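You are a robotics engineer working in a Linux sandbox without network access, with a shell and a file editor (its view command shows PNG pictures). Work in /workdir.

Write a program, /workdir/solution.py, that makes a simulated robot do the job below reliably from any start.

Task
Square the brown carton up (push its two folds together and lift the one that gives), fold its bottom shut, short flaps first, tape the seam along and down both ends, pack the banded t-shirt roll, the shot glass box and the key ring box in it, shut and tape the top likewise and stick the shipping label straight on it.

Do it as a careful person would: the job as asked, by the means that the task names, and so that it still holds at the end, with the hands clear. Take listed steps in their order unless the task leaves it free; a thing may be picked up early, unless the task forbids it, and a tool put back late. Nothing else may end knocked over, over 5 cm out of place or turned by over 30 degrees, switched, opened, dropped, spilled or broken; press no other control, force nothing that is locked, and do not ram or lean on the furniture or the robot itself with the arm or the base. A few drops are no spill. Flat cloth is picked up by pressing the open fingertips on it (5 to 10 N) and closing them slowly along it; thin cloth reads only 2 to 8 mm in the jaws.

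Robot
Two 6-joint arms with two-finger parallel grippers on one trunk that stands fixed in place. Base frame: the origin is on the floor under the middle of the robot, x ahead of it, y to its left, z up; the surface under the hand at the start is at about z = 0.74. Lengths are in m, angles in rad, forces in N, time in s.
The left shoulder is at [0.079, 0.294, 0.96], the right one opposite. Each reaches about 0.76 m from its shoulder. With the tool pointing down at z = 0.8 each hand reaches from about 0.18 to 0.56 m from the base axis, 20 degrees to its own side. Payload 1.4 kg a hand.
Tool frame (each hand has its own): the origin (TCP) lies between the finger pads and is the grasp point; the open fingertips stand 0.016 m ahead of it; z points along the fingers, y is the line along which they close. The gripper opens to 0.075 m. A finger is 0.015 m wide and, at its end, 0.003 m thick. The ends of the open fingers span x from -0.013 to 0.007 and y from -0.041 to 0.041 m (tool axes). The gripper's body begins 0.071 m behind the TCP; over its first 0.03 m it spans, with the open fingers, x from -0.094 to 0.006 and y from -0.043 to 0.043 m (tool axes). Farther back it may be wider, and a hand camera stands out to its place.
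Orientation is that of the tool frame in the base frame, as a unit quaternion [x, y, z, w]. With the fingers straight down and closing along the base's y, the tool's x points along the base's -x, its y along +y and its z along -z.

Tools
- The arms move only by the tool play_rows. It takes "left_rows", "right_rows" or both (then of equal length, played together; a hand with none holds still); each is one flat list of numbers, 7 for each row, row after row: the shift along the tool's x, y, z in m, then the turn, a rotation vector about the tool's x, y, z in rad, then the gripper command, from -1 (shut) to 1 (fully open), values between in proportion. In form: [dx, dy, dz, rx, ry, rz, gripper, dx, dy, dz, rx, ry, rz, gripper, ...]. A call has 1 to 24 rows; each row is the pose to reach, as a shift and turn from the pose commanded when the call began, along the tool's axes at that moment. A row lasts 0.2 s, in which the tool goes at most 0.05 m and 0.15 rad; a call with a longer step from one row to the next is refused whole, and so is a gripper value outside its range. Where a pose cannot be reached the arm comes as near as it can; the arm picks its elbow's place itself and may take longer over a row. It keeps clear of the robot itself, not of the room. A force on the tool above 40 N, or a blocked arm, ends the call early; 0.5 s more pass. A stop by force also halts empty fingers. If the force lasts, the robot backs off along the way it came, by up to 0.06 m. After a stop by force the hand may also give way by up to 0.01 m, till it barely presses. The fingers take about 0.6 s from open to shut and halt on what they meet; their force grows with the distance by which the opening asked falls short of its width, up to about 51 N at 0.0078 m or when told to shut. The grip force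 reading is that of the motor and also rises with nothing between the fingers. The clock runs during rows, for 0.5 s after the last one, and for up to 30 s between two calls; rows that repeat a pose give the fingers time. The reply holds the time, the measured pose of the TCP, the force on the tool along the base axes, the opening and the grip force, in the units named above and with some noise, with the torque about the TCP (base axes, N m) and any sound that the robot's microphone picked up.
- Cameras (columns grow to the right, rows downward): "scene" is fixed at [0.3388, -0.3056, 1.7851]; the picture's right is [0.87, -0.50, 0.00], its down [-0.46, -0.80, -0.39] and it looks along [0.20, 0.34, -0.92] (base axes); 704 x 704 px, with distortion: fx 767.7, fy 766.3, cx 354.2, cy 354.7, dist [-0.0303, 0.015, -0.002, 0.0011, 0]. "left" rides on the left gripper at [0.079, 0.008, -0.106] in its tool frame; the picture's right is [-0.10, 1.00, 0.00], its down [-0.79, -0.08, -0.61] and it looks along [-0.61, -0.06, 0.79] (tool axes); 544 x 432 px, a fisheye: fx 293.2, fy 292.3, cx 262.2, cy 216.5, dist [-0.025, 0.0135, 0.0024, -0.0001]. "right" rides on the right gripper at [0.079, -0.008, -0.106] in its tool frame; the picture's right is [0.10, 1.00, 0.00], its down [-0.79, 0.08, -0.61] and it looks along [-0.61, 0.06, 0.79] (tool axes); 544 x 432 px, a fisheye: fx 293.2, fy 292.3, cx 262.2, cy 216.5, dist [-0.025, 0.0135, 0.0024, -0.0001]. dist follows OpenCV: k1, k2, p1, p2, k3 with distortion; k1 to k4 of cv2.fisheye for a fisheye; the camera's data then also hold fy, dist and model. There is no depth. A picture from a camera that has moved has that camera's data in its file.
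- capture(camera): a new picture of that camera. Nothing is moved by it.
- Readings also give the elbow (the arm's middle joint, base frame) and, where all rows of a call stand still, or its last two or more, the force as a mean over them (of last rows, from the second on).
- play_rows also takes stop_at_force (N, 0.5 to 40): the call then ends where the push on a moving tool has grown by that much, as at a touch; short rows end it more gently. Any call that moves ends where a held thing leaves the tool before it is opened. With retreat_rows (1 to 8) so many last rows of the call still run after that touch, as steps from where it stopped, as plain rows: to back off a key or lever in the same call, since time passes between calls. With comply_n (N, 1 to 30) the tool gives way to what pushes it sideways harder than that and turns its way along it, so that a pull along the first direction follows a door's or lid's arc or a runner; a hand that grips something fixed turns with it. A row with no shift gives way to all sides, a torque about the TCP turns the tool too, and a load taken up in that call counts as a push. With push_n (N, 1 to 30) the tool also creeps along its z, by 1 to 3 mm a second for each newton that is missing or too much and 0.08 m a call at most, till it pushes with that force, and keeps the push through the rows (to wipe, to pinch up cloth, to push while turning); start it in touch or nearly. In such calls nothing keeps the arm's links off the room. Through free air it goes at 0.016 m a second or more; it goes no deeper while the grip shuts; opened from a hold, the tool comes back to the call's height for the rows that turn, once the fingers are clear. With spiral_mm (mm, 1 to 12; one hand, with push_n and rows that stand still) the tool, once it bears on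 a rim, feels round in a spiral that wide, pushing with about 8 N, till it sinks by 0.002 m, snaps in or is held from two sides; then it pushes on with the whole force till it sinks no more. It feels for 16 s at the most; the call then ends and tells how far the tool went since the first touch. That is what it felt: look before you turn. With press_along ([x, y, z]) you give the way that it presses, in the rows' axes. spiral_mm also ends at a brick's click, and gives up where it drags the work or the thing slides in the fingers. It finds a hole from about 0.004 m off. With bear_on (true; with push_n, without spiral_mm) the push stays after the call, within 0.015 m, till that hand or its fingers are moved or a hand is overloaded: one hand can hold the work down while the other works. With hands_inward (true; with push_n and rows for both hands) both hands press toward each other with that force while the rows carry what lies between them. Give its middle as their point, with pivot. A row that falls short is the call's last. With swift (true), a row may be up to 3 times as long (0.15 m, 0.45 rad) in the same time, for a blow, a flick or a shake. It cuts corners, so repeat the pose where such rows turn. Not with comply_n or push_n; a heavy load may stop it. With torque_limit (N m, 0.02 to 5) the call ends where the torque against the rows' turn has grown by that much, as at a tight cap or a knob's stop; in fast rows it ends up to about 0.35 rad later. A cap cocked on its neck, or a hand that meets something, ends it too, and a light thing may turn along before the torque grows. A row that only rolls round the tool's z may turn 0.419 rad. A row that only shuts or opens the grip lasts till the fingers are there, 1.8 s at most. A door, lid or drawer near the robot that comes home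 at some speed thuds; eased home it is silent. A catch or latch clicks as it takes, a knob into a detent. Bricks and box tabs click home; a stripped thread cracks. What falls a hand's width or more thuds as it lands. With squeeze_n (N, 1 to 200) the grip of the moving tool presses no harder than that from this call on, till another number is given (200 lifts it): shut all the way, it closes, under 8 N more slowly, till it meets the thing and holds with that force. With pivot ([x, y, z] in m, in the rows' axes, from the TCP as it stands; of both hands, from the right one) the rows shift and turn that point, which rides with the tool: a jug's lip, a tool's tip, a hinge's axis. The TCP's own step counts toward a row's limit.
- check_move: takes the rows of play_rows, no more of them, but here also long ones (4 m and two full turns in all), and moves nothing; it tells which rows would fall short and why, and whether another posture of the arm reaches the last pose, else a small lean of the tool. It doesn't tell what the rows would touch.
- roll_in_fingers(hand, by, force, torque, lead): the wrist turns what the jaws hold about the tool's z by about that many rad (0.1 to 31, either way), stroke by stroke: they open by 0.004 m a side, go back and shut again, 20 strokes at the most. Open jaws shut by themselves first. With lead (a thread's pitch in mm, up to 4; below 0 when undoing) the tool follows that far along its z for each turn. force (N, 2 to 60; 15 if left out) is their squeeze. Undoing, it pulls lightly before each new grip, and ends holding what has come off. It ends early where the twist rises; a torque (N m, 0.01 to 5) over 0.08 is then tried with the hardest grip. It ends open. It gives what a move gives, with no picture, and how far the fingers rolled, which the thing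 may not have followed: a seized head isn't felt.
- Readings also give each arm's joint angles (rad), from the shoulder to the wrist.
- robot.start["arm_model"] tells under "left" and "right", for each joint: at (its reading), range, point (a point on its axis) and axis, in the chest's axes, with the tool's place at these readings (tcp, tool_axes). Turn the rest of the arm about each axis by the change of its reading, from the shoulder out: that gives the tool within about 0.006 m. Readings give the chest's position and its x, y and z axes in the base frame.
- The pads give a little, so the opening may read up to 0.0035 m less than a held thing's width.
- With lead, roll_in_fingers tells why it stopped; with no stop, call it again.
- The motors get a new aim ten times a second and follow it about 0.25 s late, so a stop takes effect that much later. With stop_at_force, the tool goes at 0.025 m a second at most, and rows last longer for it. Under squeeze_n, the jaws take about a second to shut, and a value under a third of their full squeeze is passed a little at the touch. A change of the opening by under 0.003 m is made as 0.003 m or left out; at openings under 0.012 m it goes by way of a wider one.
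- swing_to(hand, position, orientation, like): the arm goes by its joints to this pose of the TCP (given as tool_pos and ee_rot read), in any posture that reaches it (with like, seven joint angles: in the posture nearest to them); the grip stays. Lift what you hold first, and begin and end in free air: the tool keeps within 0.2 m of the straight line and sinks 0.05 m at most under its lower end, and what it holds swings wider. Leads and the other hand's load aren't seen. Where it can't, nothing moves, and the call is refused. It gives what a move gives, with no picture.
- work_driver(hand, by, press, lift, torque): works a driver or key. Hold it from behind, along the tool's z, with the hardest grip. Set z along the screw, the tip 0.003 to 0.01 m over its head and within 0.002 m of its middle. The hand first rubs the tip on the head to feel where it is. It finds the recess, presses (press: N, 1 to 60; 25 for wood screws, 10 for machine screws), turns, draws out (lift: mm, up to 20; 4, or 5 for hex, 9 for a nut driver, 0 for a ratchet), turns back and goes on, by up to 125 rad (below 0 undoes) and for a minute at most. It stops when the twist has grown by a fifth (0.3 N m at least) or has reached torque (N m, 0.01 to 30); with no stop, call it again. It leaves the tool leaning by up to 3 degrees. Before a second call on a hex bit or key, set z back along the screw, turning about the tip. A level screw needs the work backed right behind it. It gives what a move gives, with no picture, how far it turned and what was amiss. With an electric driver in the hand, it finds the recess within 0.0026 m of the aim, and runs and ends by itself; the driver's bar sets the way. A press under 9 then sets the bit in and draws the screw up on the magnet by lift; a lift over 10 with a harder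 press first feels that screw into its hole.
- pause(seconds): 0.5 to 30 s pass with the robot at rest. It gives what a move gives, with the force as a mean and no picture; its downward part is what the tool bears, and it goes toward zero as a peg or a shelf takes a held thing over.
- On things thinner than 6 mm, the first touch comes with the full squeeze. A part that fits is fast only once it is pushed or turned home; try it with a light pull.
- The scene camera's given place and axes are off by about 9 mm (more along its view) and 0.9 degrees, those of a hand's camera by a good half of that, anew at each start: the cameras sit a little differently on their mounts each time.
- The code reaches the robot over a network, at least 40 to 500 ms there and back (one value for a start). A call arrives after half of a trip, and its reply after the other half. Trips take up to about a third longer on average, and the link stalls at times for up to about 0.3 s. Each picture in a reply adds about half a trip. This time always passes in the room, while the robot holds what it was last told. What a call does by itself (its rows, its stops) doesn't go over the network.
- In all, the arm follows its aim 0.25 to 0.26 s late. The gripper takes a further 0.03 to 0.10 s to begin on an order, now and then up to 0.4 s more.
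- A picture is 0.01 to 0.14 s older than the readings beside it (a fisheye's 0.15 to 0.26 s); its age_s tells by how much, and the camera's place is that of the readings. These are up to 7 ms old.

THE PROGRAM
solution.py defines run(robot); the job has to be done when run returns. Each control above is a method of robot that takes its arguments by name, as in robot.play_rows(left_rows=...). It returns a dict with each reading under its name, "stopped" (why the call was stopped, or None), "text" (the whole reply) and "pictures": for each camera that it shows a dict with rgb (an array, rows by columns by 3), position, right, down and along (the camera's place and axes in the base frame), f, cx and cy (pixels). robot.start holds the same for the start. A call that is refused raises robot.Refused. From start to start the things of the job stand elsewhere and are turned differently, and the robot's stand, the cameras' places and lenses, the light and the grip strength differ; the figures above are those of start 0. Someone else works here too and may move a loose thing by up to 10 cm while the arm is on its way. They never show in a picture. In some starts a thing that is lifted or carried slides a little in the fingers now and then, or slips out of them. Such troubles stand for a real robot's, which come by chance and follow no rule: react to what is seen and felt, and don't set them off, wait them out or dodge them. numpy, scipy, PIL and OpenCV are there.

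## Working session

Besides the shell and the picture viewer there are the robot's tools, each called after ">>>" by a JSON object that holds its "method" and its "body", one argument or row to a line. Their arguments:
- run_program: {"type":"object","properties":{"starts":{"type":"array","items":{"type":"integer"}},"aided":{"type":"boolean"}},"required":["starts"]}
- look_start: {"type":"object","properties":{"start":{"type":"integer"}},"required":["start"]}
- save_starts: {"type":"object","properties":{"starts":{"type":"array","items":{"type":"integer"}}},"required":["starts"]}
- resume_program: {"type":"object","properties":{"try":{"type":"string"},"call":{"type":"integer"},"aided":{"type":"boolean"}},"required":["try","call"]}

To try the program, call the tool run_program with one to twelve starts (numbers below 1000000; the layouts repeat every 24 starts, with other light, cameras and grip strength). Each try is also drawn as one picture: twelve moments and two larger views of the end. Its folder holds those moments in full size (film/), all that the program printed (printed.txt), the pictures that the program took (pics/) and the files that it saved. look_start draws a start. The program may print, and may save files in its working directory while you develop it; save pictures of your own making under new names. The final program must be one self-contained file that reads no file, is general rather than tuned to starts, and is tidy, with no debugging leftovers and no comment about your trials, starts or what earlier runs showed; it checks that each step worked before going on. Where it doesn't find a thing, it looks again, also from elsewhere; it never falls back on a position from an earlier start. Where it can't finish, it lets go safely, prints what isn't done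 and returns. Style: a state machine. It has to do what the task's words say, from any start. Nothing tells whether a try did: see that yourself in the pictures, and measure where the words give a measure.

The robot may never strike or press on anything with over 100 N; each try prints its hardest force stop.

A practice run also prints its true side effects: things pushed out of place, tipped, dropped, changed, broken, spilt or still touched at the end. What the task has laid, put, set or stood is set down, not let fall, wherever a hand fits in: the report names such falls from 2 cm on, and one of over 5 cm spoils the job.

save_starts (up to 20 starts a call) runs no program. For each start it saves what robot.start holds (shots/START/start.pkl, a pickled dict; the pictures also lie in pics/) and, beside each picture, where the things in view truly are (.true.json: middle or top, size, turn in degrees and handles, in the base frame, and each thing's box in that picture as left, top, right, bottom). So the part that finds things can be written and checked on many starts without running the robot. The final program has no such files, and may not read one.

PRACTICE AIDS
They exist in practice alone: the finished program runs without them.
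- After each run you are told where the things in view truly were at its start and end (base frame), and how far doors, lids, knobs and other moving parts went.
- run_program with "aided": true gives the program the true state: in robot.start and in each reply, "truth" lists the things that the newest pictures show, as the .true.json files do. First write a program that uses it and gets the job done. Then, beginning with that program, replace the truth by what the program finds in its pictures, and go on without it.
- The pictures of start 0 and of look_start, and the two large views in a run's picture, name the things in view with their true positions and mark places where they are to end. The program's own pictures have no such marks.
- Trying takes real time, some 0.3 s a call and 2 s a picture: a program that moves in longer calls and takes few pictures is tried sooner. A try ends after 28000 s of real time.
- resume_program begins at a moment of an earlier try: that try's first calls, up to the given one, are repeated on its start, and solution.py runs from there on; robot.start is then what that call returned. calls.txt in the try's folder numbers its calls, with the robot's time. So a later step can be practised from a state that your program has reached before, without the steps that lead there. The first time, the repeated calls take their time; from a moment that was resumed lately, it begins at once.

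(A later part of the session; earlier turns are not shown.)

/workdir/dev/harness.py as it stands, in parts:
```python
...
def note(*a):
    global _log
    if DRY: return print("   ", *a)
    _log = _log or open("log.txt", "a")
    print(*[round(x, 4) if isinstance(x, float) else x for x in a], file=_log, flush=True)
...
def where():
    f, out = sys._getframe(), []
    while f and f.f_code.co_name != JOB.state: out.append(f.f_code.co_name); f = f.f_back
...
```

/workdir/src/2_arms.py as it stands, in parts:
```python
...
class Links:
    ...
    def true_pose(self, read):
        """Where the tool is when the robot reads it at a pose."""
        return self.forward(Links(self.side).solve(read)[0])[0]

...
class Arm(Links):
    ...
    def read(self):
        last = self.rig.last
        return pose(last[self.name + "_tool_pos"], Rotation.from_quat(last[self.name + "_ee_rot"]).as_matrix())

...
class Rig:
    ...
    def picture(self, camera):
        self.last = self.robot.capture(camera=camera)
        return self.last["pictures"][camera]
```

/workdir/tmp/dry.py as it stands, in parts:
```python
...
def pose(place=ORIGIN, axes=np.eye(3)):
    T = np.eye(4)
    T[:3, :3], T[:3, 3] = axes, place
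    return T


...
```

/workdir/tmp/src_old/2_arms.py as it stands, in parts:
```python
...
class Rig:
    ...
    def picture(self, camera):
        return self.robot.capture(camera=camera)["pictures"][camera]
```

```bash
cd /workdir; cat dev/harness.py dev/build dev/dryrun dev/dryall dev/lib.py; cat dev/show dev/last
```

```text
# =============================== DEV HARNESS ===============================
import json, time, pickle, base64, os, sys, traceback
np.set_printoptions(precision=3, suppress=True, linewidth=220)
RESUME, DRY, STOP_AT, USE_TRUTH, CHECKS = None, False, None, {"carton", "gun", "label"}, True
_log = None
def note(*a):
    global _log
    if DRY: return print("   ", *a)
    _log = _log or open("log.txt", "a")
    print(*[round(x, 4) if isinstance(x, float) else x for x in a], file=_log, flush=True)
class Counted:
    def __init__(self, robot, n=0):
        self._r = robot; self.n = n; self.start = robot.start; self.Refused = robot.Refused; self.truth = {}; self.truth_list = []
    def __getattr__(self, k):
        f = getattr(self._r, k)
        def call(**kw):
            self.n += 1
            out = f(**kw)
            if k == "capture":
                self.truth_list = out.get("truth") or []
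                self.truth = {t["name"].replace("brown carton ", ""): t for t in self.truth_list}
            elif not DRY:
                for l in out["text"].split("\n"):
                    if l and not l.startswith(("time", "left_", "right_", "chest", "left joints", "right joints")): note("   >> #%d" % self.n, l[:200])
            return out
        return call
TRUE_NAME = {"t-shirt roll": "banded t-shirt roll", "shot glass box": "shot glass box", "key ring box": "key ring box", GUN: "red tape gun", LABEL: "shipping label"}
WALLS = ("left", "back", "right", "front")
def true_carton(T, guess=None):
    w = [T[n]["now"] for n in ("left wall", "right wall") if n in T] + [180 - T[n]["now"] for n in ("back wall",) if n in T]
    if not w and guess is None: return None
    def fit(shear):
        c = Carton(np.eye(4), shear); a, b = [], []
        for k, n in enumerate(WALLS):
            p = c.hinge(k)[:3, 3]
            for name, q, key in ((n + " top flap", p, "pivot"), (n + " bottom flap", p * [1, 1, -1], "pivot"), ("brown carton" if k == 3 else n + " wall", p * [1, 1, 0], "centre")):
                if name in T: a.append(q); b.append(T[name][key])
        a, b = np.array(a), np.array(b)
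        if len(a) < 3 or np.linalg.svd(a - a.mean(0))[1][1] < 0.02: return None
        R = Rotation.align_vectors(b - b.mean(0), a - a.mean(0))[0].as_matrix()
        return pose(b.mean(0) - R @ a.mean(0), R)
    shear = w[0] - 90 if w else 0.0
    K = fit(shear)
    if K is None: return None
    c = Carton(K, shear, *[tuple(T.get("%s %s flap" % (n, e), {}).get("now", np.nan) for n in WALLS) for e in ("top", "bottom")])
    if guess is None: return c.reversed()
    half = lambda c: Carton(c.frame @ pose(axes=rot(UP, 180)), c.shear, c.flaps[2:] + c.flaps[:2], c.under[2:] + c.under[:2])
    c = min((c, half(c), c.reversed(), half(c.reversed())), key=lambda c: apart(c.frame, guess.frame)[1])
    fill = lambda a, b: tuple(float(y if np.isnan(x) else x) for x, y in zip(a, b))
    return replace(c, flaps=fill(c.flaps, guess.flaps), under=fill(c.under, guess.under))
def tidy_carton(c):
    if c is None: return None
    F = c.frame
    if c.standing: return c.at(level(*F[:3, 3], yaw_of(F)))
    return lying(*F[:2, 3], yaw_of(F), c.shear)
def true_thing(T, name, was=None):
    t = T.get(TRUE_NAME[name])
    if t is None: return None
    if name == GUN: return level(*t["handles"][0][:2], GUN_HEIGHT, t["yaw"])
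    if name == LABEL: return level(*t["centre"][:2], LABEL_HEIGHT, t["yaw"] + 90)
    yaw = t["yaw"] if was is None else yaw_of(was) + wrapped(t["yaw"] - yaw_of(was), 180)
    return level(*t["centre"][:2], TABLE, yaw)
def true_gun(T, nominal):
    t = T.get("red tape gun")
    if not t: return None
    h, c = np.array(t["handles"][0]), np.array(t["centre"])
    R = Rotation.align_vectors([unit(c - h)], [unit(nominal[:3, :3] @ [0.0935, 0.0175, 0])])[0].as_matrix()
    return pose(h, R @ nominal[:3, :3])
def show_carton(c):
    return "None" if c is None else "c %s yaw %.1f up %.2f shear %.0f flaps %s" % (c.frame[:3, 3], yaw_of(c.frame), c.frame[2, 2], c.shear, np.round(c.flaps))
def show_pose(T): return "None" if T is None else "%s yaw %.1f" % (T[:3, 3], yaw_of(T))
def versus(a, b):
    if isinstance(a, Carton): return "%s shear %.0f flaps %s" % (versus(a.frame, b.frame), a.shear - b.shear, np.round(np.subtract(a.flaps, b.flaps)))
    return "%s %.1f" % ((1000 * (a - b)[:3, 3]).round(1), wrapped(yaw_of(a) - yaw_of(b), 180))
def plain(x): return ("carton", x.frame, x.shear, x.flaps, x.under) if isinstance(x, Carton) else x
def record(kind, view, *args):
    if DRY: return
    with open("views.pkl", "ab") as f:
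        pickle.dump(dict(kind=kind, n=view.n, camera=view.name, state=JOB.state, done=JOB.steps_done, truth=view.truth_list, blockers=view.blockers,
                         correction=inv(view.given) @ view.pose, args=[plain(a) for a in args], at={a.name: a.at for a in JOB.arms}, read={a.name: a.read for a in JOB.arms},
                         opening={a.name: a.opening for a in JOB.arms}, held={a.name: a.held and tuple(a.held) for a in JOB.arms}, places=JOB.places, carton=plain(JOB.carton)), f)
def _tag(view, name):
    r = JOB.rig.robot; view.truth, view.truth_list, view.n, view.name = r.truth, r.truth_list, r.n, name
    record("view", view); return view
_scene, _wrist = Eyes.scene, Eyes.hand
Eyes.scene = lambda self: _tag(_scene(self), "scene")
Eyes.hand = lambda self, arm: _tag(_wrist(self, arm), arm.name)
_still = still_there
def still_there(view, name, place):
    record("still_there", view, name, place)
    spot, likeness = LOOKS[name].fit(view, (*place[:2, 3], yaw_of(place)), 0.4)
    note("  #%d %s still_there" % (view.n, view.name), name, round(likeness, 2), None if spot is None else ((spot - [*place[:2, 3], yaw_of(place)]) * [1000, 1000, 1]).round(1))
    return DRY or _still(view, name, place)
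_real = {n: globals().get(n) for n in ("find_flat", "find_carton", "find_thing", "gun_grip", "label_error")}
def _both(key, name, view, args, true, show):
    record(name, view, *args)
    found, t0 = None, time.process_time()
    if _real[name] and key not in USE_TRUTH: found = _real[name](view, *args)
    head = ["  #%d %s %s" % (view.n, view.name, name), *[a for a in args if isinstance(a, str)]]
    if key in USE_TRUTH:
        if not DRY: note(*head, "true:", show(true))
        return true
    note(*head, show(found), *(["| off", versus(found, true)] if true is not None and found is not None and not DRY else []), "(%.1fs)" % (time.process_time() - t0))
    return found
def find_flat(view, *a): return _both("flat", "find_flat", view, a, tidy_carton(true_carton(view.truth)), show_carton)
def find_carton(view, guess, *a): return _both("carton", "find_carton", view, (guess, *a), tidy_carton(true_carton(view.truth, guess)), show_carton)
def find_thing(view, name, was=None, *a): return _both("thing", "find_thing", view, (name, was, *a), true_thing(view.truth, name, was), show_pose)
def gun_grip(view, tool, grip):
    G = true_gun(view.truth, tool @ inv(grip))
    return _both("gun", "gun_grip", view, (tool, grip), None if G is None else inv(G) @ tool, lambda g: "None" if g is None else "roller off %s" % (1000 * (apply(tool @ inv(g), ROLLER) - apply(tool @ inv(grip), ROLLER))))
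def label_error(view, goal, tool): return _both("label", "label_error", view, (goal, tool), np.eye(4), show_pose)
def check(tag, S=None):
    if DRY or not CHECKS: return
    view = JOB.eyes.scene(); record("check", view, tag, JOB.carton)
    T = view.truth
    if not T: return note("  check", tag, "#%d" % view.n)
    c = true_carton(T, JOB.carton); extra = ""
    if S is not None and c is not None and JOB.left.held:
        G = true_gun(T, JOB.left.at @ inv(JOB.left.held.grip))
        if G is not None: extra = "true roller %s" % np.round(1000 * apply(inv(raised(c.frame, HALF_HIGH)) @ G, ROLLER))
    note("  check", tag, "#%d" % view.n, show_carton(c), extra)
def where():
    f, out = sys._getframe(), []
    while f and f.f_code.co_name != JOB.state: out.append(f.f_code.co_name); f = f.f_back
    return "%s:%s" % (f and f.f_lineno, "<".join(n for n in out[2:] if n not in ("go", "move", "play", "_play_dbg", "_ideal", "dry_check"))[-40:])
_play = Rig.play
def _play_dbg(self, paths, pushes=None, **o):
    for h, p in paths.items():
        r = h.reach(np.array(p))
        if r.min() < 0.02: note("!!REACH", JOB.state, where(), h.name, round(r.min(), 2), h.solve(p[int(np.argmin(r))])[0], p[int(np.argmin(r))][:3, 3])
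    if DRY: dry_check(self, paths)
    return _play(self, paths, pushes, **o)
Rig.play = _play_dbg
class Stop(Exception): pass
def snapshot(job):
    d = {k: plain(v) for k, v in vars(job).items() if k not in ("rig", "eyes", "setbacks", "arms", "left", "right")}
    d["clutter"] = job.clutter.astype(np.float16)
    arms = [dict({k: v for k, v in vars(a).items() if k not in ("rig", "other")}, load=tuple(a.load), held=a.held and tuple(a.held)) for a in job.arms]
    v = job.eyes.last
    cam = v and dict(position=v.given[:3, 3], right=v.given[:3, 0], down=v.given[:3, 1], along=v.given[:3, 2], f=v.focal[0], fy=v.focal[1], cx=v.centre[0], cy=v.centre[1], dist=list(v.lens), shape=v.rgb.shape)
    return dict(n=job.rig.robot.n, job=d, arms=arms, last={k: v for k, v in job.rig.last.items() if k not in ("pictures", "truth", "arm_model")}, cam=cam, numbers=job.eyes.calibration.numbers)
def restore(job, d):
    for k, v in d["job"].items(): setattr(job, k, Carton(*v[1:]) if isinstance(v, tuple) and v and isinstance(v[0], str) and v[0] == "carton" else v)
    job.clutter = job.clutter.astype(float); job.rig.robot.n = d["n"]; job.eyes.calibration = Calibration(d["numbers"])
    for a, v in zip(job.arms, d["arms"]): vars(a).update(v, load=Load(*v["load"]), held=v["held"] and Held(*v["held"]))
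    if d["cam"]: job.eyes.last = job.eyes.calibration.correct(View(dict(d["cam"], rgb=np.zeros(d["cam"]["shape"]))))
_step = Job.step
def _step_dbg(self):
    n = self.rig.robot.n
    if not DRY: pickle.dump(snapshot(self), open("ck_%04d_%s.pkl" % (n, self.state), "wb"))
    if STOP_AT and (self.state, self.steps_done) == STOP_AT or self.state == STOP_AT: raise Stop()
    note("== %s #%d t=%.0f" % (self.state, n, self.rig.last["time"]))
    try: _step(self)
    except Trouble as t:
        note("** TROUBLE", self.state, "#%d" % self.rig.robot.n, str(t)[:200], ["%s:%d" % (f.name, f.lineno) for f in traceback.extract_tb(sys.exc_info()[2])][2:5]); self.troubles = getattr(self, "troubles", 0) + 1
        if self.troubles > MAX_TROUBLES: check("trouble"); raise Stop()
        raise
Job.step = _step_dbg
MAX_TROUBLES = 99
def run(robot):
    global JOB
    counted = Counted(robot)
    if RESUME:
        d = pickle.loads(base64.b64decode(RESUME)); counted.start = d["last"]
    JOB = Job(counted)
    if RESUME: restore(JOB, d)
    try: JOB.run()
    except Stop: pass
    except Exception: note(traceback.format_exc()); raise
    note("== END", JOB.state, "#%d t=%.0f" % (counted.n, JOB.rig.last["time"]))
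#!/usr/bin/env python3
# build [run:call] [NAME=value ...]   -> dev solution.py
import sys,glob,base64,py_compile
s="".join(open(f).read() for f in sorted(glob.glob('/workdir/src/*.py')))+open('/workdir/dev/harness.py').read()
for a in sys.argv[1:]:
    if '=' in a: s+=a+"\n"
    elif a.endswith('.py'): s+=open(a).read()
    else:
        r,n=a.split(':'); f=glob.glob('/workdir/runs/%03d_*/ck_%04d_*.pkl'%(int(r),int(n)))[0]
        s+='RESUME = %r\n'%base64.b64encode(open(f,'rb').read()).decode(); print('resume',f.split('/')[-2],'call',int(n),f.split('/')[-1])
open('/workdir/solution.py','w').write(s); py_compile.compile('/workdir/solution.py',doraise=True)
#!/usr/bin/env python3
# dryrun start... : runs the dev build against a robot that goes where it is told
import sys,json,pickle,glob,time
src="".join(open(f).read() for f in sorted(glob.glob('/workdir/src/*.py')))+open('/workdir/dev/harness.py').read()
open('/workdir/tmp/dry.py','w').write(src)
exec(compile(src,'/workdir/tmp/dry.py','exec')); DRY=True; MAX_TROUBLES=0
for a in sys.argv[1:]:
    if '=' in a: exec(a)
QUIET=globals().get('QUIET',True)
def note(*a):
    if not QUIET or str(a[0]).startswith(('!!','**','== END','Trace',*globals().get('SHOW',()))): print('   ',*a)
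HANDS=('left','right')
class Fake:
    Refused=KeyError
    def __init__(s,n):
        s.start=pickle.load(open(f'/workdir/shots/{n}/start.pkl','rb')); s.state=dict(s.start); s.truth=[]; s.t=0
        for c in ('left','right','scene'): s.truth+=json.load(open(f'/workdir/shots/{n}/pics/000_{c}.true.json'))['things']
        s.T={h:pose(s.start[h+'_tool_pos'],Rotation.from_quat(s.start[h+'_ee_rot']).as_matrix()) for h in HANDS}
    def play_rows(s,**kw):
        for h in HANDS:
            if h+'_rows' in kw:
                r=np.reshape(kw[h+'_rows'],(-1,7)); s.T[h]=T=s.T[h]@pose(r[-1,:3],Rotation.from_rotvec(r[-1,3:6]).as_matrix())
                gap=(r[-1,6]+1)*0.0375
                if gap==0:
                    f=sys._getframe()
                    while f and f.f_code.co_name!='pick_up': f=f.f_back
                    gap=f.f_locals['width'] if f else s.state[h+'_finger_gap'] if getattr(JOB,h).held else 0.0025
                s.state={**s.state,h+'_tool_pos':T[:3,3],h+'_ee_rot':Rotation.from_matrix(T[:3,:3]).as_quat(),h+'_finger_gap':gap}
        s.t+=0.2*len(r)+0.7
        return {**s.state,'text':'heard: rip rip','stopped':None,'time':s.t}
    def capture(s,camera): return {**s.state,'pictures':s.start['pictures'],'truth':s.truth,'time':s.t}
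def dry_check(rig,paths):
    n=len(next(iter(paths.values()))); P={h:np.array(paths.get(h,[h.goal]*n)) for h in rig.arms}
    B={h:h.balls(h.solve(P[h])[0],h.tool) for h in rig.arms}; L,R=B.values()
    D=(np.linalg.norm(L[0][:,:,None]-R[0][:,None],axis=-1)-L[1][:,None]-R[1]); d=D.min()
    if d<-0.004: note('!!ARMS',JOB.state,where(),round(d,3),[int(i) for i in np.unravel_index(D.argmin(),D.shape)])
    if JOB.carton is None: return
    for h in paths:
        for name,T in JOB.places.items():
            c=min((box_distance(B[h][0],b)-B[h][1]).min() for b in thing_boxes(name,T))
            g=sys._getframe(); mine=set()
            while g:
                if g.f_code.co_name in('pick_up','set_down'): mine.add(g.f_locals['name'])
                g=g.f_back
            if c<0.0 and name not in mine and not (name==LABEL and JOB.state=='label'): note('!!HIT',JOB.state,where(),h.name,name,round(c,3))
        c=(Room([],JOB.clutter).distances(B[h][0])[...,0]-B[h][1]).min()
        if c<-0.002: note('!!CLUTTER',JOB.state,where(),h.name,round(c,3))
_p2=Rig.play
def _ideal(self,paths,pushes=None,**o):
    _p2(self,paths,pushes,**o)
    for a in paths:
        G=a.goal; f=sys._getframe()
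        while f and f.f_code.co_name!='tape': f=f.f_back
        if f and 'along' not in f.f_locals: f=None
        if f and a.held and 's' in f.f_locals and f.f_locals['s']>0.118: G=raised(G,-0.006)
        if f and a.held and a.push@f.f_locals['along']>3.9 and 'wall' not in f.f_locals: G=moved(G,-0.011*f.f_locals['along'])
        if f and a.held and a.push[2]<-3.9 and 'top' not in f.f_locals: G=raised(G,0.0065)
        T=Links(a.side).forward(a.solve(G)[0])[0]
        self.robot._r.state=self.last={**self.last,a.name+'_tool_pos':T[:3,3],a.name+'_ee_rot':Rotation.from_matrix(T[:3,:3]).as_quat()}
Rig.play=_ideal
def _cal(self):
    for arm in self.arms: self.rest(arm,55)
    for arm in self.arms:
        for T in Links(arm.side).forward(CALIBRATION_POSTURES)[0]: self.travel(arm,T,0.0,0.015)
        self.rest(arm,55)
    dice=np.random.default_rng(SEED); self.eyes.calibration=Calibration(np.concatenate([np.zeros(6),*[np.r_[np.zeros(6),ERR*np.clip(dice.normal(size=9),-1.6,1.6)] for _ in 'lr']]))
    for arm in self.arms: arm.adopt(self.eyes.calibration.links[arm.side])
    return 'survey'
Job.calibrate=_cal; ERR=globals().get('ERR',1.0); USE_TRUTH={"flat","carton","thing","gun","label"}
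def find_carton(view,guess,*a): return guess
_ft=find_thing
def find_thing(view,name,was=None,*a):
    if was is not None: return was
    T=MAPS[SEED][1][name] if SEED in MAPS else _ft(view,name)
    if T is None: T=_real['find_thing'](view,name)
    return level(0.56,0.31,GUN_HEIGHT,0) if T is None and name==GUN else T
def gun_grip(view,tool,grip): return grip
MAPS=pickle.load(open('/workdir/tmp/maps.pkl','rb'))
def clutter_map(views,boxes):
    cells=grid(*[c+MAP_CELL*np.arange(n) for c,n in zip(MAP_CORNER,MAP_SHAPE)]); o=OFFSET
    x,y=(cells-o).T
    bad=((x>0.445)&(y<-0.29))|((y>0.48)&(x>0.28)&(x<0.52))|((x>0.735)&(y<0.25))
    if SEED in MAPS: bad=(MAPS[SEED][0].ravel()==0)&(cells[:,0]>0.22)&~((cells[:,0]<0.425+o[0])&(cells[:,1]<-0.25))
    return cv2.distanceTransform((~bad).reshape(MAP_SHAPE).astype(np.uint8),cv2.DIST_L2,5)*MAP_CELL
for a in sys.argv[1:]:
    if '=' in a: continue
    SEED=int(a); f=Fake(int(a)); w=np.array([t['centre'][:2] for t in f.truth if t['name']=='silicone wrap'] or [[0.472,-0.315]])
    OFFSET=np.array([w[:,0].min()-0.472,w[:,1].max()+0.315]); t0=time.time(); print('start',a,OFFSET)
    try: run(f)
    except Exception: pass
    print('    cpu %.0f'%(time.time()-t0))
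#!/bin/bash
cd /workdir; A=("$@"); H=$(( (${#A[@]}+1)/2 ))
timeout 570 dev/dryrun $X ${A[@]:0:$H} > tmp/o1.txt & sleep 1; timeout 570 dev/dryrun $X ${A[@]:$H} > tmp/o2.txt; wait
cat tmp/o1.txt tmp/o2.txt | grep -v "cpu \|== END None" | cut -c1-150 | awk '{k=$1 $2 $3 $4; if($1=="start"){delete seen} if(!(k in seen))print; seen[k]=1}'
import glob,json,pickle,os,sys,time
exec(compile("".join(open(f).read() for f in sorted(glob.glob('/workdir/src/*.py'))),'src','exec'))
np.set_printoptions(precision=3, suppress=True, linewidth=220)
def picture(p):
    p=p.replace('.png',''); d=json.load(open(p+'.json')); d['rgb']=cv2.imread(p+'.png')[...,::-1]; return d
def save(n,im,g=1): cv2.imwrite(f'/workdir/tmp/{n}.png',(255*(np.clip(im,0,255)[...,::-1]/255.)**g).astype(np.uint8))
def sheet(n,ims,cols,g=1):
    H=max(i.shape[0] for i in ims);W=max(i.shape[1] for i in ims)
    ims=[cv2.copyMakeBorder(np.ascontiguousarray(i).astype(np.uint8),0,H-i.shape[0]+2,0,W-i.shape[1]+2,0) for i in ims]
    while len(ims)%cols: ims.append(np.zeros_like(ims[0]))
    save(n,np.vstack([np.hstack(ims[k:k+cols]) for k in range(0,len(ims),cols)]),g)
def label_im(im,t): im=np.ascontiguousarray(im); cv2.putText(im,str(t),(3,12),0,0.42,(0,255,0),1); return im
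def records(d):
    out=[]
    with open(d+'/views.pkl','rb') as f:
        while True:
            try: out.append(pickle.load(f))
            except EOFError: break
    files=sorted([f for f in glob.glob(d+'/pics/*.png') if not os.path.basename(f).startswith('000')],key=lambda f:int(os.path.basename(f).split('_')[0]))
    ns=[r['n'] for r in out if r['kind']=='view']; file=dict(zip(ns[::-1],files[::-1]))
    for r in out:
        r['file']=file.get(r['n']); r['dir']=d; r['args']=[Carton(*a[1:]) if isinstance(a,tuple) and a and isinstance(a[0],str) and a[0]=='carton' else a for a in r['args']]
        r['T']={t['name'].replace('brown carton ',''):t for t in r['truth']}
    return out
def view_of(r,correction=None):
    v=View(picture(r['file']),r['blockers']); v.pose=v.given@(r['correction'] if correction is None else correction); return v
def rundirs(*ns): return [d for n in ns for d in sorted(glob.glob('/workdir/runs/%03d_*'%n),key=lambda d:int(d.split('start')[-1].split('_')[0]))]
_h=open('/workdir/dev/harness.py').read(); exec(_h[_h.index('TRUE_NAME ='):_h.index('def plain')])
def true_camera(v,T,report=False):
    """correction of the scene camera from things with truth"""
    P,U=[],[]
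    for n in (*GOODS,LABEL):
        t=true_thing(T,n)
        if t is None: continue
        sp,l=LOOKS[n].find(v,t[:2,3]-0.04,t[:2,3]+0.04)
        if l>0.75:
            z=np.median(LOOKS[n].points[:,2]); P.append([*t[:2,3],z]); U.append(v.project([sp[0],sp[1],z]))
    P,U=np.array(P),np.array(U); keep=v.pose
    def res(c):
        v.pose=v.given@pose(c[:3]*[0.006,0.006,0.012],Rotation.from_rotvec(0.009*c[3:]).as_matrix())
        return np.concatenate([((v.project(P)-U)/0.6).ravel(),c])
    r=res(least_squares(res,np.zeros(6)).x); C=inv(v.given)@v.pose; v.pose=keep
    if report: print('   true cam',len(P),'px rms %.2f'%(0.6*np.sqrt((r[:-6]**2).mean())),r[-6:])
    return C
def on_level(v,px,z):
    p=np.array([0.4,0,z])
    for _ in range(8):
        J=np.column_stack([(v.project(p+1e-4*e)-v.project(p))/1e-4 for e in (X,Y)]); p[:2]+=np.linalg.solve(J,px-v.project(p))
    return p

HANDS=("left","right"); SIDE={"left":1.0,"right":-1.0}
#!/bin/bash
R=$(/workdir/dev/last $1); echo $R; cut -c1-300 $R/log.txt | sed 's/[a-z]*[BT]=-\?0 //g'; tail -5 $R/printed.txt; tail -1 $R/calls.txt
#!/bin/bash
ls -d /workdir/runs/*/ | sort -V | tail -n ${1:-1} | head -1
```

```bash
cd /workdir; cp -r src tmp/src_bak1; dev/build MAX_TROUBLES=1
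```

```text
(no output)
```

>>> {"method": "run_program", "body": {
  "starts": [14],
  "aided": true
}}

```text
start 14: the program crashed; ended at 7 s after 3 calls; force stops 0; side effects: none; picture: runs/070_start14/film.png
truly, at the start (base frame, m): banded t-shirt roll middle [0.453, 0.375, 0.76], turned 15.0 degrees; brown carton inside top [0.418, 0.173, 0.818], turned -88.0 degrees; shot glass box middle [0.525, -0.192, 0.762], turned -73.0 degrees; key ring box middle [0.381, -0.274, 0.753], turned 40.0 degrees; shipping label middle [0.641, -0.197, 0.815], turned -86.0 degrees; brown carton left bottom flap middle [0.377, 0.202, 0.748], turned to 0.0 degrees (shut 90.0, open 0.0); brown carton front bottom flap middle [0.374, 0.172, 0.742], turned to 0.0 degrees (shut 90.0, open 0.0); brown carton left wall middle [0.462, 0.205, 0.748], turned to 2.0 degrees (shut 90.0, open 0.0); silicone wrap middle [0.472, -0.398, 0.772], turned -90.0 degrees; silicone wrap middle [0.472, -0.315, 0.772], turned -90.0 degrees; brown carton back bottom flap middle [0.38, 0.022, 0.751], turned to 0.0 degrees (shut 90.0, open 0.0); brown carton left top flap middle [0.547, 0.208, 0.748], turned to 0.0 degrees (shut 90.0, open 0.0); brown carton front top flap middle [0.552, 0.178, 0.742], turned to 0.0 degrees (shut 90.0, open 0.0); brown carton right bottom flap middle [0.385, -0.008, 0.744], turned to -0.0 degrees (shut 90.0, open 0.0); brown carton back wall middle [0.468, 0.025, 0.751], turned to 178.0 degrees (shut 90.0, open 0.0); silicone wrap middle [0.555, -0.398, 0.772], turned -90.0 degrees
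truly, at the end (base frame, m): banded t-shirt roll middle [0.453, 0.375, 0.76], turned 15.0 degrees; brown carton inside top [0.418, 0.173, 0.818], turned -88.0 degrees; shot glass box middle [0.525, -0.192, 0.762], turned -73.0 degrees; key ring box middle [0.381, -0.274, 0.753], turned 40.0 degrees; shipping label middle [0.641, -0.197, 0.815], turned -86.0 degrees; folded printed t-shirt middle [0.388, 0.566, 0.792], turned -90.0 degrees; folded printed t-shirt middle [0.394, 0.56, 0.771], turned -89.0 degrees; folded printed t-shirt middle [0.397, 0.564, 0.75], turned -91.0 degrees; silicone wrap middle [0.472, -0.398, 0.772], turned -90.0 degrees; white shot glass middle [0.467, -0.676, 0.78], turned -90.0 degrees; silicone wrap middle [0.472, -0.315, 0.772], turned -90.0 degrees; oven rack middle [0.532, -0.54, 0.799], turned -90.0 degrees; silicone wrap middle [0.555, -0.398, 0.772], turned -90.0 degrees; brown carton left bottom flap middle [0.377, 0.202, 0.748], turned to 0.0 degrees (shut 90.0, open 0.0)
truly, parts that move: brown carton left bottom flap turns from 90 (shut) to 0 (open) degrees: 0 at the start, 0 to 0 on the way, 0 at the end; brown carton front bottom flap turns from 90 (shut) to 0 (open) degrees: 0 at the start, 0 to 0 on the way, 0 at the end; brown carton left wall turns from 90 (shut) to 0 (open) degrees: 2 at the start, 2 to 2 on the way, 2 at the end; brown carton back bottom flap turns from 90 (shut) to 0 (open) degrees: 0 at the start, 0 to 0 on the way, 0 at the end; brown carton left top flap turns from 90 (shut) to 0 (open) degrees: 0 at the start, 0 to 0 on the way, 0 at the end; brown carton front top flap turns from 90 (shut) to 0 (open) degrees: 0 at the start, 0 to 0 on the way, 0 at the end; brown carton right bottom flap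 turns from 90 (shut) to 0 (open) degrees: -0 at the start, -0 to -0 on the way, -0 at the end; brown carton back wall turns from 90 (shut) to 0 (open) degrees: 178 at the start, 178 to 178 on the way, 178 at the end
Traceback (most recent call last):
  File "solution.py", line 1907, in run
    try: JOB.run()
         ~~~~~~~^^
  File "solution.py", line 1194, in run
    self.step()
    ~~~~~~~~~^^
  File "solution.py", line 1893, in _step_dbg
    try: _step(self)
         ~~~~~^^^^^^
  File "solution.py", line 1208, in step
    self.state = getattr(self, self.state)()
                 ~~~~~~~~~~~~~~~~~~~~~~~~~^^
  File "solution.py", line 1214, in calibrate
    scene, hand_views = self.eyes.scene(), []
                        ~~~~~~~~~~~~~~~^^
  File "solution.py", line 1826, in <lambda>
    Eyes.scene = lambda self: _tag(_scene(self), "scene")
                              ~~~~^^^^^^^^^^^^^^^^^^^^^^^
  File "solution.py", line 1824, in _tag
    record("view", view); return view
    ~~~~~~^^^^^^^^^^^^^^
  File "solution.py", line 1820, in record
    correction=inv(view.given) @ view.pose, args=[plain(a) for a in args], at={a.name: a.at for a in JOB.arms}, read={a.name: a.read for a in JOB.arms},
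                                                                                       ^^^^
  File "solution.py", line 375, in at
    return self.true_pose(self.read)
                          ^^^^^^^^^
  File "solution.py", line 371, in read
    return pose(last[self.name + "_tool_pos"], Rotation.from_quat(last[self.name + "_ee_rot"]).as_matrix())
                ~~~~^^^^^^^^^^^^^^^^^^^^^^^^^
KeyError: 'left_tool_pos'
```

```bash
cd /workdir; python - <<'E'
p='src/2_arms.py'; s=open(p).read()
s=s.replace('''        self.last = self.robot.capture(camera=camera)
        return self.last["pictures"][camera]''','''        return self.robot.capture(camera=camera)["pictures"][camera]''')
open(p,'w').write(s)
E
dev/build MAX_TROUBLES=1
```

```text
(no output)
```

>>> {"method": "run_program", "body": {
  "starts": [14],
  "aided": true
}}

```text
start 14: the program ran to its end; ended at 270 s after 123 calls; force stops 2, the hardest at 40 N; side effects: none; picture: runs/071_start14/film.png
truly, at the start (base frame, m): banded t-shirt roll middle [0.453, 0.375, 0.76], turned 15.0 degrees; brown carton inside top [0.418, 0.173, 0.818], turned -88.0 degrees; shot glass box middle [0.525, -0.192, 0.762], turned -73.0 degrees; key ring box middle [0.381, -0.274, 0.753], turned 40.0 degrees; shipping label middle [0.641, -0.197, 0.815], turned -86.0 degrees; brown carton left bottom flap middle [0.377, 0.202, 0.748], turned to 0.0 degrees (shut 90.0, open 0.0); brown carton front bottom flap middle [0.374, 0.172, 0.742], turned to 0.0 degrees (shut 90.0, open 0.0); brown carton left wall middle [0.462, 0.205, 0.748], turned to 2.0 degrees (shut 90.0, open 0.0); silicone wrap middle [0.472, -0.398, 0.772], turned -90.0 degrees; silicone wrap middle [0.472, -0.315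, 0.772], turned -90.0 degrees; brown carton back bottom flap middle [0.38, 0.022, 0.751], turned to 0.0 degrees (shut 90.0, open 0.0); brown carton left top flap middle [0.547, 0.208, 0.748], turned to 0.0 degrees (shut 90.0, open 0.0); brown carton front top flap middle [0.552, 0.178, 0.742], turned to 0.0 degrees (shut 90.0, open 0.0); brown carton right bottom flap middle [0.385, -0.008, 0.744], turned to -0.0 degrees (shut 90.0, open 0.0); brown carton back wall middle [0.468, 0.025, 0.751], turned to 178.0 degrees (shut 90.0, open 0.0); silicone wrap middle [0.555, -0.398, 0.772], turned -90.0 degrees
truly, at the end (base frame, m): brown carton middle [0.504, 0.14, 0.742], turned -117.0 degrees; banded t-shirt roll middle [0.307, 0.339, 0.76], turned 0.0 degrees; brown carton inside top [0.464, 0.16, 0.819], turned -117.0 degrees; shot glass box middle [0.263, -0.32, 0.762], turned 150.0 degrees; key ring box middle [0.345, -0.398, 0.753], turned 45.0 degrees; shipping label middle [0.641, -0.197, 0.815], turned -86.0 degrees; brown carton left bottom flap middle [0.441, 0.206, 0.748], turned to 0.4 degrees (shut 90.0, open 0.0); brown carton front bottom flap middle [0.424, 0.18, 0.742], turned to -0.0 degrees (shut 90.0, open 0.0); brown carton right wall middle [0.423, -0.021, 0.744], turned to 2.0 degrees (shut 90.0, open 0.0); brown carton left wall middle [0.517, 0.167, 0.748], turned to 2.0 degrees (shut 90.0, open 0.0); brown carton right bottom flap middle [0.347, 0.018, 0.744], turned to 0.0 degrees (shut 90.0, open 0.0); brown carton back wall middle [0.436, 0.007, 0.751], turned to 178.0 degrees (shut 90.0, open 0.0); brown carton right top flap middle [0.499, -0.059, 0.744], turned to 0.0 degrees (shut 90.0, open 0.0); brown carton back bottom flap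 middle [0.357, 0.046, 0.751], turned to 0.0 degrees (shut 90.0, open 0.0); brown carton back top flap middle [0.516, -0.033, 0.751], turned to 0.0 degrees (shut 90.0, open 0.0); brown carton left top flap middle [0.593, 0.129, 0.748], turned to 0.0 degrees (shut 90.0, open 0.0)
truly, parts that move: brown carton left bottom flap turns from 90 (shut) to 0 (open) degrees: 0 at the start, 0 to 0.4 on the way, 0.4 at the end; brown carton front bottom flap turns from 90 (shut) to 0 (open) degrees: 0 at the start, -0.1 to 0.1 on the way, -0 at the end; brown carton left wall turns from 90 (shut) to 0 (open) degrees: 2 at the start, 2 to 2 on the way, 2 at the end; brown carton back bottom flap turns from 90 (shut) to 0 (open) degrees: 0 at the start, 0 to 0 on the way, 0 at the end; brown carton left top flap turns from 90 (shut) to 0 (open) degrees: 0 at the start, 0 to 0 on the way, 0 at the end; brown carton front top flap turns from 90 (shut) to 0 (open) degrees: 0 at the start, 0 to 0 on the way, 0 at the end; brown carton right bottom flap turns from 90 (shut) to 0 (open) degrees: -0 at the start, -0 to -0 on the way, 0 at the end; brown carton back wall turns from 90 (shut) to 0 (open) degrees: 178 at the start, 178 to 178 on the way, 178 at the end
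square_up: stopped in row 6 (right hand): the force on the tool passed its limit at 40 N (the readings are from after the stop); the commanded pose is now the measured one
```

```bash
cd /workdir; dev/show
```

```text
/workdir/runs/071_start14/
== calibrate #0 t=0
  #3 scene find_thing t-shirt roll [0.459 0.361 0.74 ] yaw 14.0 | off [  6.2 -13.8   0. ] -1.0 (0.5s)
  #3 scene find_thing shot glass box [ 0.525 -0.203  0.74 ] yaw -74.3 | off [ -0.2 -10.9   0. ] -1.3 (0.5s)
  #3 scene find_thing key ring box [ 0.379 -0.282  0.74 ] yaw 39.8 | off [-1.6 -8.2  0. ] -0.2 (0.6s)
  #3 scene find_thing tape gun [0.635 0.314 0.769] yaw 4.8 (0.6s)
  #3 scene find_thing label [ 0.639 -0.208  0.815] yaw 3.2 | off [ -1.6 -11.3   0. ] -0.8 (1.0s)
  #3 scene find_flat c [0.47  0.091 0.746] yaw 91.8 up 0.00 shear 88 flaps [0. 0. 0. 0.] (2.5s)
calibration 12 98 [1.548 3.258] [array([ 0.2,  0.7, -0.3, -3.8,  0.7,  1. ]), array([ 0.2,  0.5, -0.1, -0.1, -0.1, -0.2])]
== survey #54 t=107
  #55 scene find_flat c [0.465 0.102 0.746] yaw 92.5 up 0.00 shear 88 flaps [0. 0. 0. 0.] (1.8s)
  #55 scene find_thing t-shirt roll [0.45  0.376 0.74 ] yaw -165.8 | off [-2.6  0.6  0. ] -0.8 (0.5s)
  #55 scene find_thing shot glass box [ 0.524 -0.194  0.74 ] yaw -73.5 | off [-1.4 -2.2  0. ] -0.5 (0.6s)
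  #55 scene find_thing key ring box [ 0.378 -0.276  0.74 ] yaw 40.8 | off [-2.6 -1.8  0. ] 0.8 (0.6s)
  #55 scene find_thing tape gun [0.629 0.329 0.769] yaw 5.3 (0.5s)
  #55 scene find_thing label [ 0.639 -0.198  0.815] yaw 4.0 | off [-1.9 -1.   0. ] 0.0 (0.8s)
spot tape gun [ 0.535  0.255 80.   ] 0.026 0.28
== park #59 t=128
  #60 scene find_thing t-shirt roll [0.45  0.376 0.74 ] yaw 15.0 | off [-2.6  0.7  0. ] 0.0 (0.2s)
  #62 left still_there t-shirt roll 0.84 [ 1.5  0.2 -0.2]
spot t-shirt roll [0.3  0.34 0.  ] 0.033 0.42
== park #70 t=150
  #71 scene find_thing shot glass box [ 0.524 -0.194  0.74 ] yaw -73.5 | off [-1.4 -2.1  0. ] -0.5 (0.3s)
  #73 right still_there shot glass box 0.69 [1.3 0.2 0. ]
spot shot glass box [  0.26  -0.32 150.  ] 0.026 0.23
== park #81 t=178
  #83 scene find_thing key ring box [ 0.379 -0.276  0.74 ] yaw 40.5 | off [-2.5 -1.9  0. ] 0.5 (0.4s)
  #85 right still_there key ring box 0.91 [ 0.4  0.8 -0.5]
spot key ring box [ 0.34 -0.4  45.  ] 0.04 0.24
== park #93 t=203
== place_flat #93 t=203
  #94 scene find_carton true: c [0.466 0.099 0.746] yaw 92.2 up 0.00 shear 88 flaps [0. 0. 0. 0.]
opening room 0.2 1.3
  #102 scene find_carton true: c [0.464 0.077 0.746] yaw 66.8 up 0.00 shear 88 flaps [0. 0. 0. 0.]
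opening room 1.2325 1.3
== square_up #102 t=223
ledge -0.001 [np.float64(-0.000977430851672123), np.float64(-0.002337342274388421)] [-0.125  0.124 -0.002]
   >> #111 stops so far: 1, the hardest at 40 N
   >> #111 stopped in row 6 (right hand): the force on the tool passed its limit at 40 N (the readings are from after the stop); the commanded pose is now the measured one
** TROUBLE square_up #111 stopped in row 6 (right hand): the force on the tool passed its limit at 40 N (the readings are from after the stop); the commanded pose is now the measured one ['square_up:1358', 'move:396', 'go:483']
   >> #112 stops so far: 1, the hardest at 40 N
   >> #113 stops so far: 1, the hardest at 40 N
   >> #114 stops so far: 1, the hardest at 40 N
   >> #115 stops so far: 1, the hardest at 40 N
   >> #116 stops so far: 1, the hardest at 40 N
   >> #117 stops so far: 1, the hardest at 40 N
== place_flat #117 t=256
   >> #118 stops so far: 1, the hardest at 40 N
  #119 scene find_carton true: c [0.471 0.075 0.746] yaw 63.3 up 0.00 shear 88 flaps [0. 0. 0. 0.]
opening room 1.0789 1.3
== square_up #119 t=260
   >> #120 stops so far: 1, the hardest at 40 N
   >> #121 stops so far: 1, the hardest at 40 N
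   >> #122 stops so far: 2, the hardest at 40 N
   >> #122 stopped in row 4 (right hand): the force on the tool passed its limit at 40 N (the readings are from after the stop); the commanded pose is now the measured one
** TROUBLE square_up #122 stopped in row 4 (right hand): the force on the tool passed its limit at 40 N (the readings are from after the stop); the commanded pose is now the measured one ['square_up:1346', 'go:483', '_play_dbg:1871']
  check trouble #123 c [0.47  0.074 0.746] yaw 63.4 up -0.01 shear 88 flaps [ 0. -0.  0.  0.] 
== END square_up #123 t=269
square_up: stopped in row 6 (right hand): the force on the tool passed its limit at 40 N (the readings are from after the stop); the commanded pose is now the measured one
123 269.5 s capture
```

```bash
cd /workdir; R=$(dev/last); ls $R $R/film | head -60; sed -n 100,125p $R/calls.txt | cut -c1-300
```

```text
/workdir/runs/071_start14/:
calls.txt
ck_0000_calibrate.pkl
ck_0054_survey.pkl
ck_0059_park.pkl
ck_0070_park.pkl
ck_0081_park.pkl
ck_0093_park.pkl
ck_0093_place_flat.pkl
ck_0102_square_up.pkl
ck_0117_place_flat.pkl
ck_0119_square_up.pkl
film
film.png
log.txt
pics
printed.txt
solution.py
views.pkl

/workdir/runs/071_start14//film:
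00_0s.png
01_23s.png
02_41s.png
03_65s.png
04_82s.png
05_107s.png
06_125s.png
07_151s.png
08_181s.png
09_203s.png
10_235s.png
11_270s.png
100 219.6 s play_rows
101 223.0 s play_rows
102 223.4 s capture
103 228.6 s play_rows
104 231.7 s play_rows
105 233.9 s play_rows
106 235.4 s play_rows
107 236.6 s play_rows
108 237.7 s play_rows
109 240.0 s play_rows
110 242.6 s play_rows
111 244.6 s play_rows
112 246.8 s play_rows
113 248.9 s play_rows
114 251.2 s play_rows
115 252.4 s play_rows
116 254.3 s play_rows
117 256.1 s play_rows
118 260.4 s play_rows
119 260.9 s capture
120 266.1 s play_rows
121 267.4 s play_rows
122 269.1 s play_rows
123 269.5 s capture
```

View /workdir/runs/071_start14/film.png

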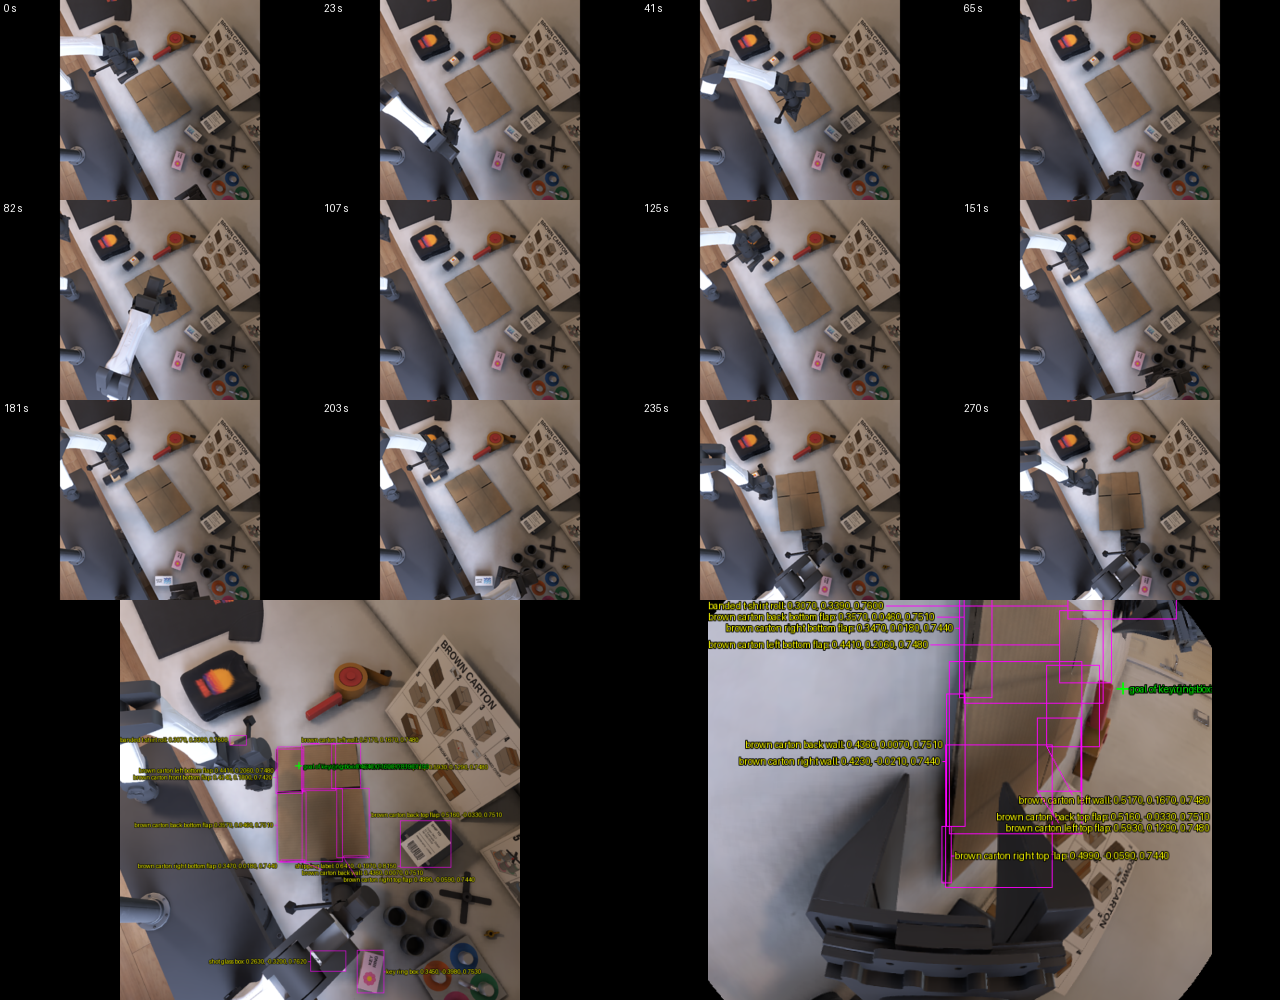

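```bash
cd /workdir; python - <<'E'
p='dev/harness.py'; s=open(p).read()
s=s.replace('''            elif not DRY:
                for l in out["text"].split("\\n"):
                    if l and not l.startswith(("time", "left_", "right_", "chest", "left joints", "right joints")): note("   >> #%d" % self.n, l[:200])
''','''            elif not DRY:
                for l in out["text"].split("\\n"):
                    if l and not l.startswith(("time", "left_", "right_", "chest", "left joints", "right joints", "stops so far")): note("   >> #%d" % self.n, l[:130])
                with open("moves.txt", "a") as m:
                    for h in ("left", "right"):
                        if h + "_rows" in kw:
                            A = getattr(JOB, h); T = A.true_pose(pose(out[h + "_tool_pos"], Rotation.from_quat(out[h + "_ee_rot"]).as_matrix()))
                            print("#%d" % self.n, JOB.state, where().split(":")[0], h[0], len(kw[h + "_rows"]) // 7, "at", (1000 * T[:3, 3]).round().astype(int), "F", np.round(out[h + "_force"]).astype(int), "q", np.round(out[h + "_joint angles"], 2), "gap", out[h + "_finger_gap"], file=m)
''')
open(p,'w').write(s)
E
dev/build 71:102 MAX_TROUBLES=0
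```

```text
resume 071_start14 call 102 ck_0102_square_up.pkl
```

>>> {"method": "resume_program", "body": {
  "try": "071_start14",
  "call": 102,
  "aided": true
}}

```text
start 14: the program ran to its end; ended at 245 s after 10 calls; force stops 1, the hardest at 40 N; side effects: none; picture: runs/072_start14/film.png
truly, at the start (base frame, m): banded t-shirt roll middle [0.453, 0.375, 0.76], turned 15.0 degrees; brown carton inside top [0.418, 0.173, 0.818], turned -88.0 degrees; shot glass box middle [0.525, -0.192, 0.762], turned -73.0 degrees; key ring box middle [0.381, -0.274, 0.753], turned 40.0 degrees; shipping label middle [0.641, -0.197, 0.815], turned -86.0 degrees; brown carton left bottom flap middle [0.377, 0.202, 0.748], turned to 0.0 degrees (shut 90.0, open 0.0); brown carton front bottom flap middle [0.374, 0.172, 0.742], turned to 0.0 degrees (shut 90.0, open 0.0); brown carton left wall middle [0.462, 0.205, 0.748], turned to 2.0 degrees (shut 90.0, open 0.0); silicone wrap middle [0.472, -0.398, 0.772], turned -90.0 degrees; silicone wrap middle [0.472, -0.315, 0.772], turned -90.0 degrees; brown carton back bottom flap middle [0.38, 0.022, 0.751], turned to 0.0 degrees (shut 90.0, open 0.0); brown carton left top flap middle [0.547, 0.208, 0.748], turned to 0.0 degrees (shut 90.0, open 0.0); brown carton front top flap middle [0.552, 0.178, 0.742], turned to 0.0 degrees (shut 90.0, open 0.0); brown carton right bottom flap middle [0.385, -0.008, 0.744], turned to -0.0 degrees (shut 90.0, open 0.0); brown carton back wall middle [0.468, 0.025, 0.751], turned to 178.0 degrees (shut 90.0, open 0.0); silicone wrap middle [0.555, -0.398, 0.772], turned -90.0 degrees
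truly, at the end (base frame, m): banded t-shirt roll middle [0.307, 0.339, 0.76], turned 0.0 degrees; brown carton inside top [0.462, 0.161, 0.819], turned -116.0 degrees; shot glass box middle [0.263, -0.32, 0.762], turned 150.0 degrees; key ring box middle [0.345, -0.398, 0.753], turned 45.0 degrees; shipping label middle [0.641, -0.197, 0.815], turned -86.0 degrees; brown carton front bottom flap middle [0.423, 0.181, 0.742], turned to -0.1 degrees (shut 90.0, open 0.0); brown carton left bottom flap middle [0.439, 0.206, 0.748], turned to 0.3 degrees (shut 90.0, open 0.0); brown carton right wall middle [0.423, -0.02, 0.744], turned to 2.0 degrees (shut 90.0, open 0.0); brown carton right top flap middle [0.5, -0.057, 0.744], turned to 0.0 degrees (shut 90.0, open 0.0); brown carton back wall middle [0.437, 0.007, 0.751], turned to 178.0 degrees (shut 90.0, open 0.0); brown carton right bottom flap middle [0.347, 0.017, 0.744], turned to 0.0 degrees (shut 90.0, open 0.0); brown carton left wall middle [0.516, 0.169, 0.748], turned to 2.0 degrees (shut 90.0, open 0.0); brown carton back top flap middle [0.517, -0.032, 0.751], turned to 0.0 degrees (shut 90.0, open 0.0); brown carton back bottom flap middle [0.357, 0.046, 0.751], turned to 0.0 degrees (shut 90.0, open 0.0); brown carton left top flap middle [0.592, 0.132, 0.748], turned to 0.0 degrees (shut 90.0, open 0.0); brown carton front top flap middle [0.582, 0.103, 0.742], turned to 0.0 degrees (shut 90.0, open 0.0)
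truly, parts that move: brown carton left bottom flap turns from 90 (shut) to 0 (open) degrees: 0 at the start, 0 to 0.3 on the way, 0.3 at the end; brown carton front bottom flap turns from 90 (shut) to 0 (open) degrees: 0 at the start, -0.1 to 0.1 on the way, -0.1 at the end; brown carton left wall turns from 90 (shut) to 0 (open) degrees: 2 at the start, 2 to 2 on the way, 2 at the end; brown carton back bottom flap turns from 90 (shut) to 0 (open) degrees: 0 at the start, 0 to 0 on the way, 0 at the end; brown carton left top flap turns from 90 (shut) to 0 (open) degrees: 0 at the start, 0 to 0 on the way, 0 at the end; brown carton front top flap turns from 90 (shut) to 0 (open) degrees: 0 at the start, 0 to 0 on the way, 0 at the end; brown carton right bottom flap turns from 90 (shut) to 0 (open) degrees: -0 at the start, -0 to -0 on the way, 0 at the end; brown carton back wall turns from 90 (shut) to 0 (open) degrees: 178 at the start, 178 to 178 on the way, 178 at the end
```

```bash
cd /workdir; R=$(dev/last); cat $R/moves.txt; cat $R/log.txt | cut -c1-200
```

```text
#103 square_up 1343 l 17 at [367 222 786] F [1 0 3] q [ 0.36  0.28  0.    2.51  0.    1.54 -1.62] gap 0.0
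#104 square_up 1344 r 11 at [ 385 -110  800] F [1 1 1] q [ 0.16  0.56  0.    2.37 -0.45  0.82  0.83] gap 0.0498
#105 square_up 1346 l 6 at [349 227 754] F [-10   1  25] q [ 0.36  0.38  0.    2.56 -0.09  1.54 -1.62] gap 0.0
#105 square_up 1346 r 6 at [ 375 -116  768] F [-4 -6 15] q [ 0.15  0.66  0.    2.38 -0.51  0.83  0.83] gap 0.0494
#106 square_up 1349 l 3 at [362 224 759] F [-2  0  1] q [ 0.36  0.38  0.    2.53 -0.1   1.54 -1.63] gap 0.0
#106 square_up 1349 r 3 at [ 378 -114  770] F [-1 -3  6] q [ 0.15  0.67  0.    2.38 -0.55  0.82  0.83] gap 0.0497
#107 square_up 1350 l 1 at [368 222 763] F [-2  0  0] q [ 0.36  0.38  0.    2.52 -0.1   1.54 -1.63] gap 0.0
#108 square_up 1350 l 1 at [367 222 761] F [1 0 2] q [ 0.36  0.38  0.    2.53 -0.11  1.54 -1.63] gap 0.0
#109 square_up 1351 l 7 at [388 213 759] F [-1 -1  1] q [ 0.36  0.45  0.    2.42 -0.05  1.54 -1.63] gap 0.0
#110 square_up 1352 l 8 at [384 214 755] F [-2  1 15] q [ 0.36  0.45  0.    2.42 -0.05  1.54 -1.62] gap 0.0
#111 square_up 1358 r 8 at [ 388 -105  770] F [1 0 0] q [ 0.18  0.68  0.    2.34 -0.54  0.85  0.9 ] gap 0.0498
== square_up #102 t=223
ledge 0.0014 [np.float64(-0.0009558757545462537), np.float64(-0.0025323834043926574)] [-0.123  0.124  0.   ]
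   >> #111 stopped in row 7 (right hand): the force on the tool passed its limit at 40 N (the readings are from after the stop); the commande
** TROUBLE square_up #111 stopped in row 7 (right hand): the force on the tool passed its limit at 40 N (the readings are from after the stop); the commanded pose is now the measured one ['square_up:1
  check trouble #112 c [0.47  0.075 0.746] yaw 63.9 up 0.00 shear 88 flaps [ 0. -0.  0.  0.] 
== END square_up #112 t=244
```

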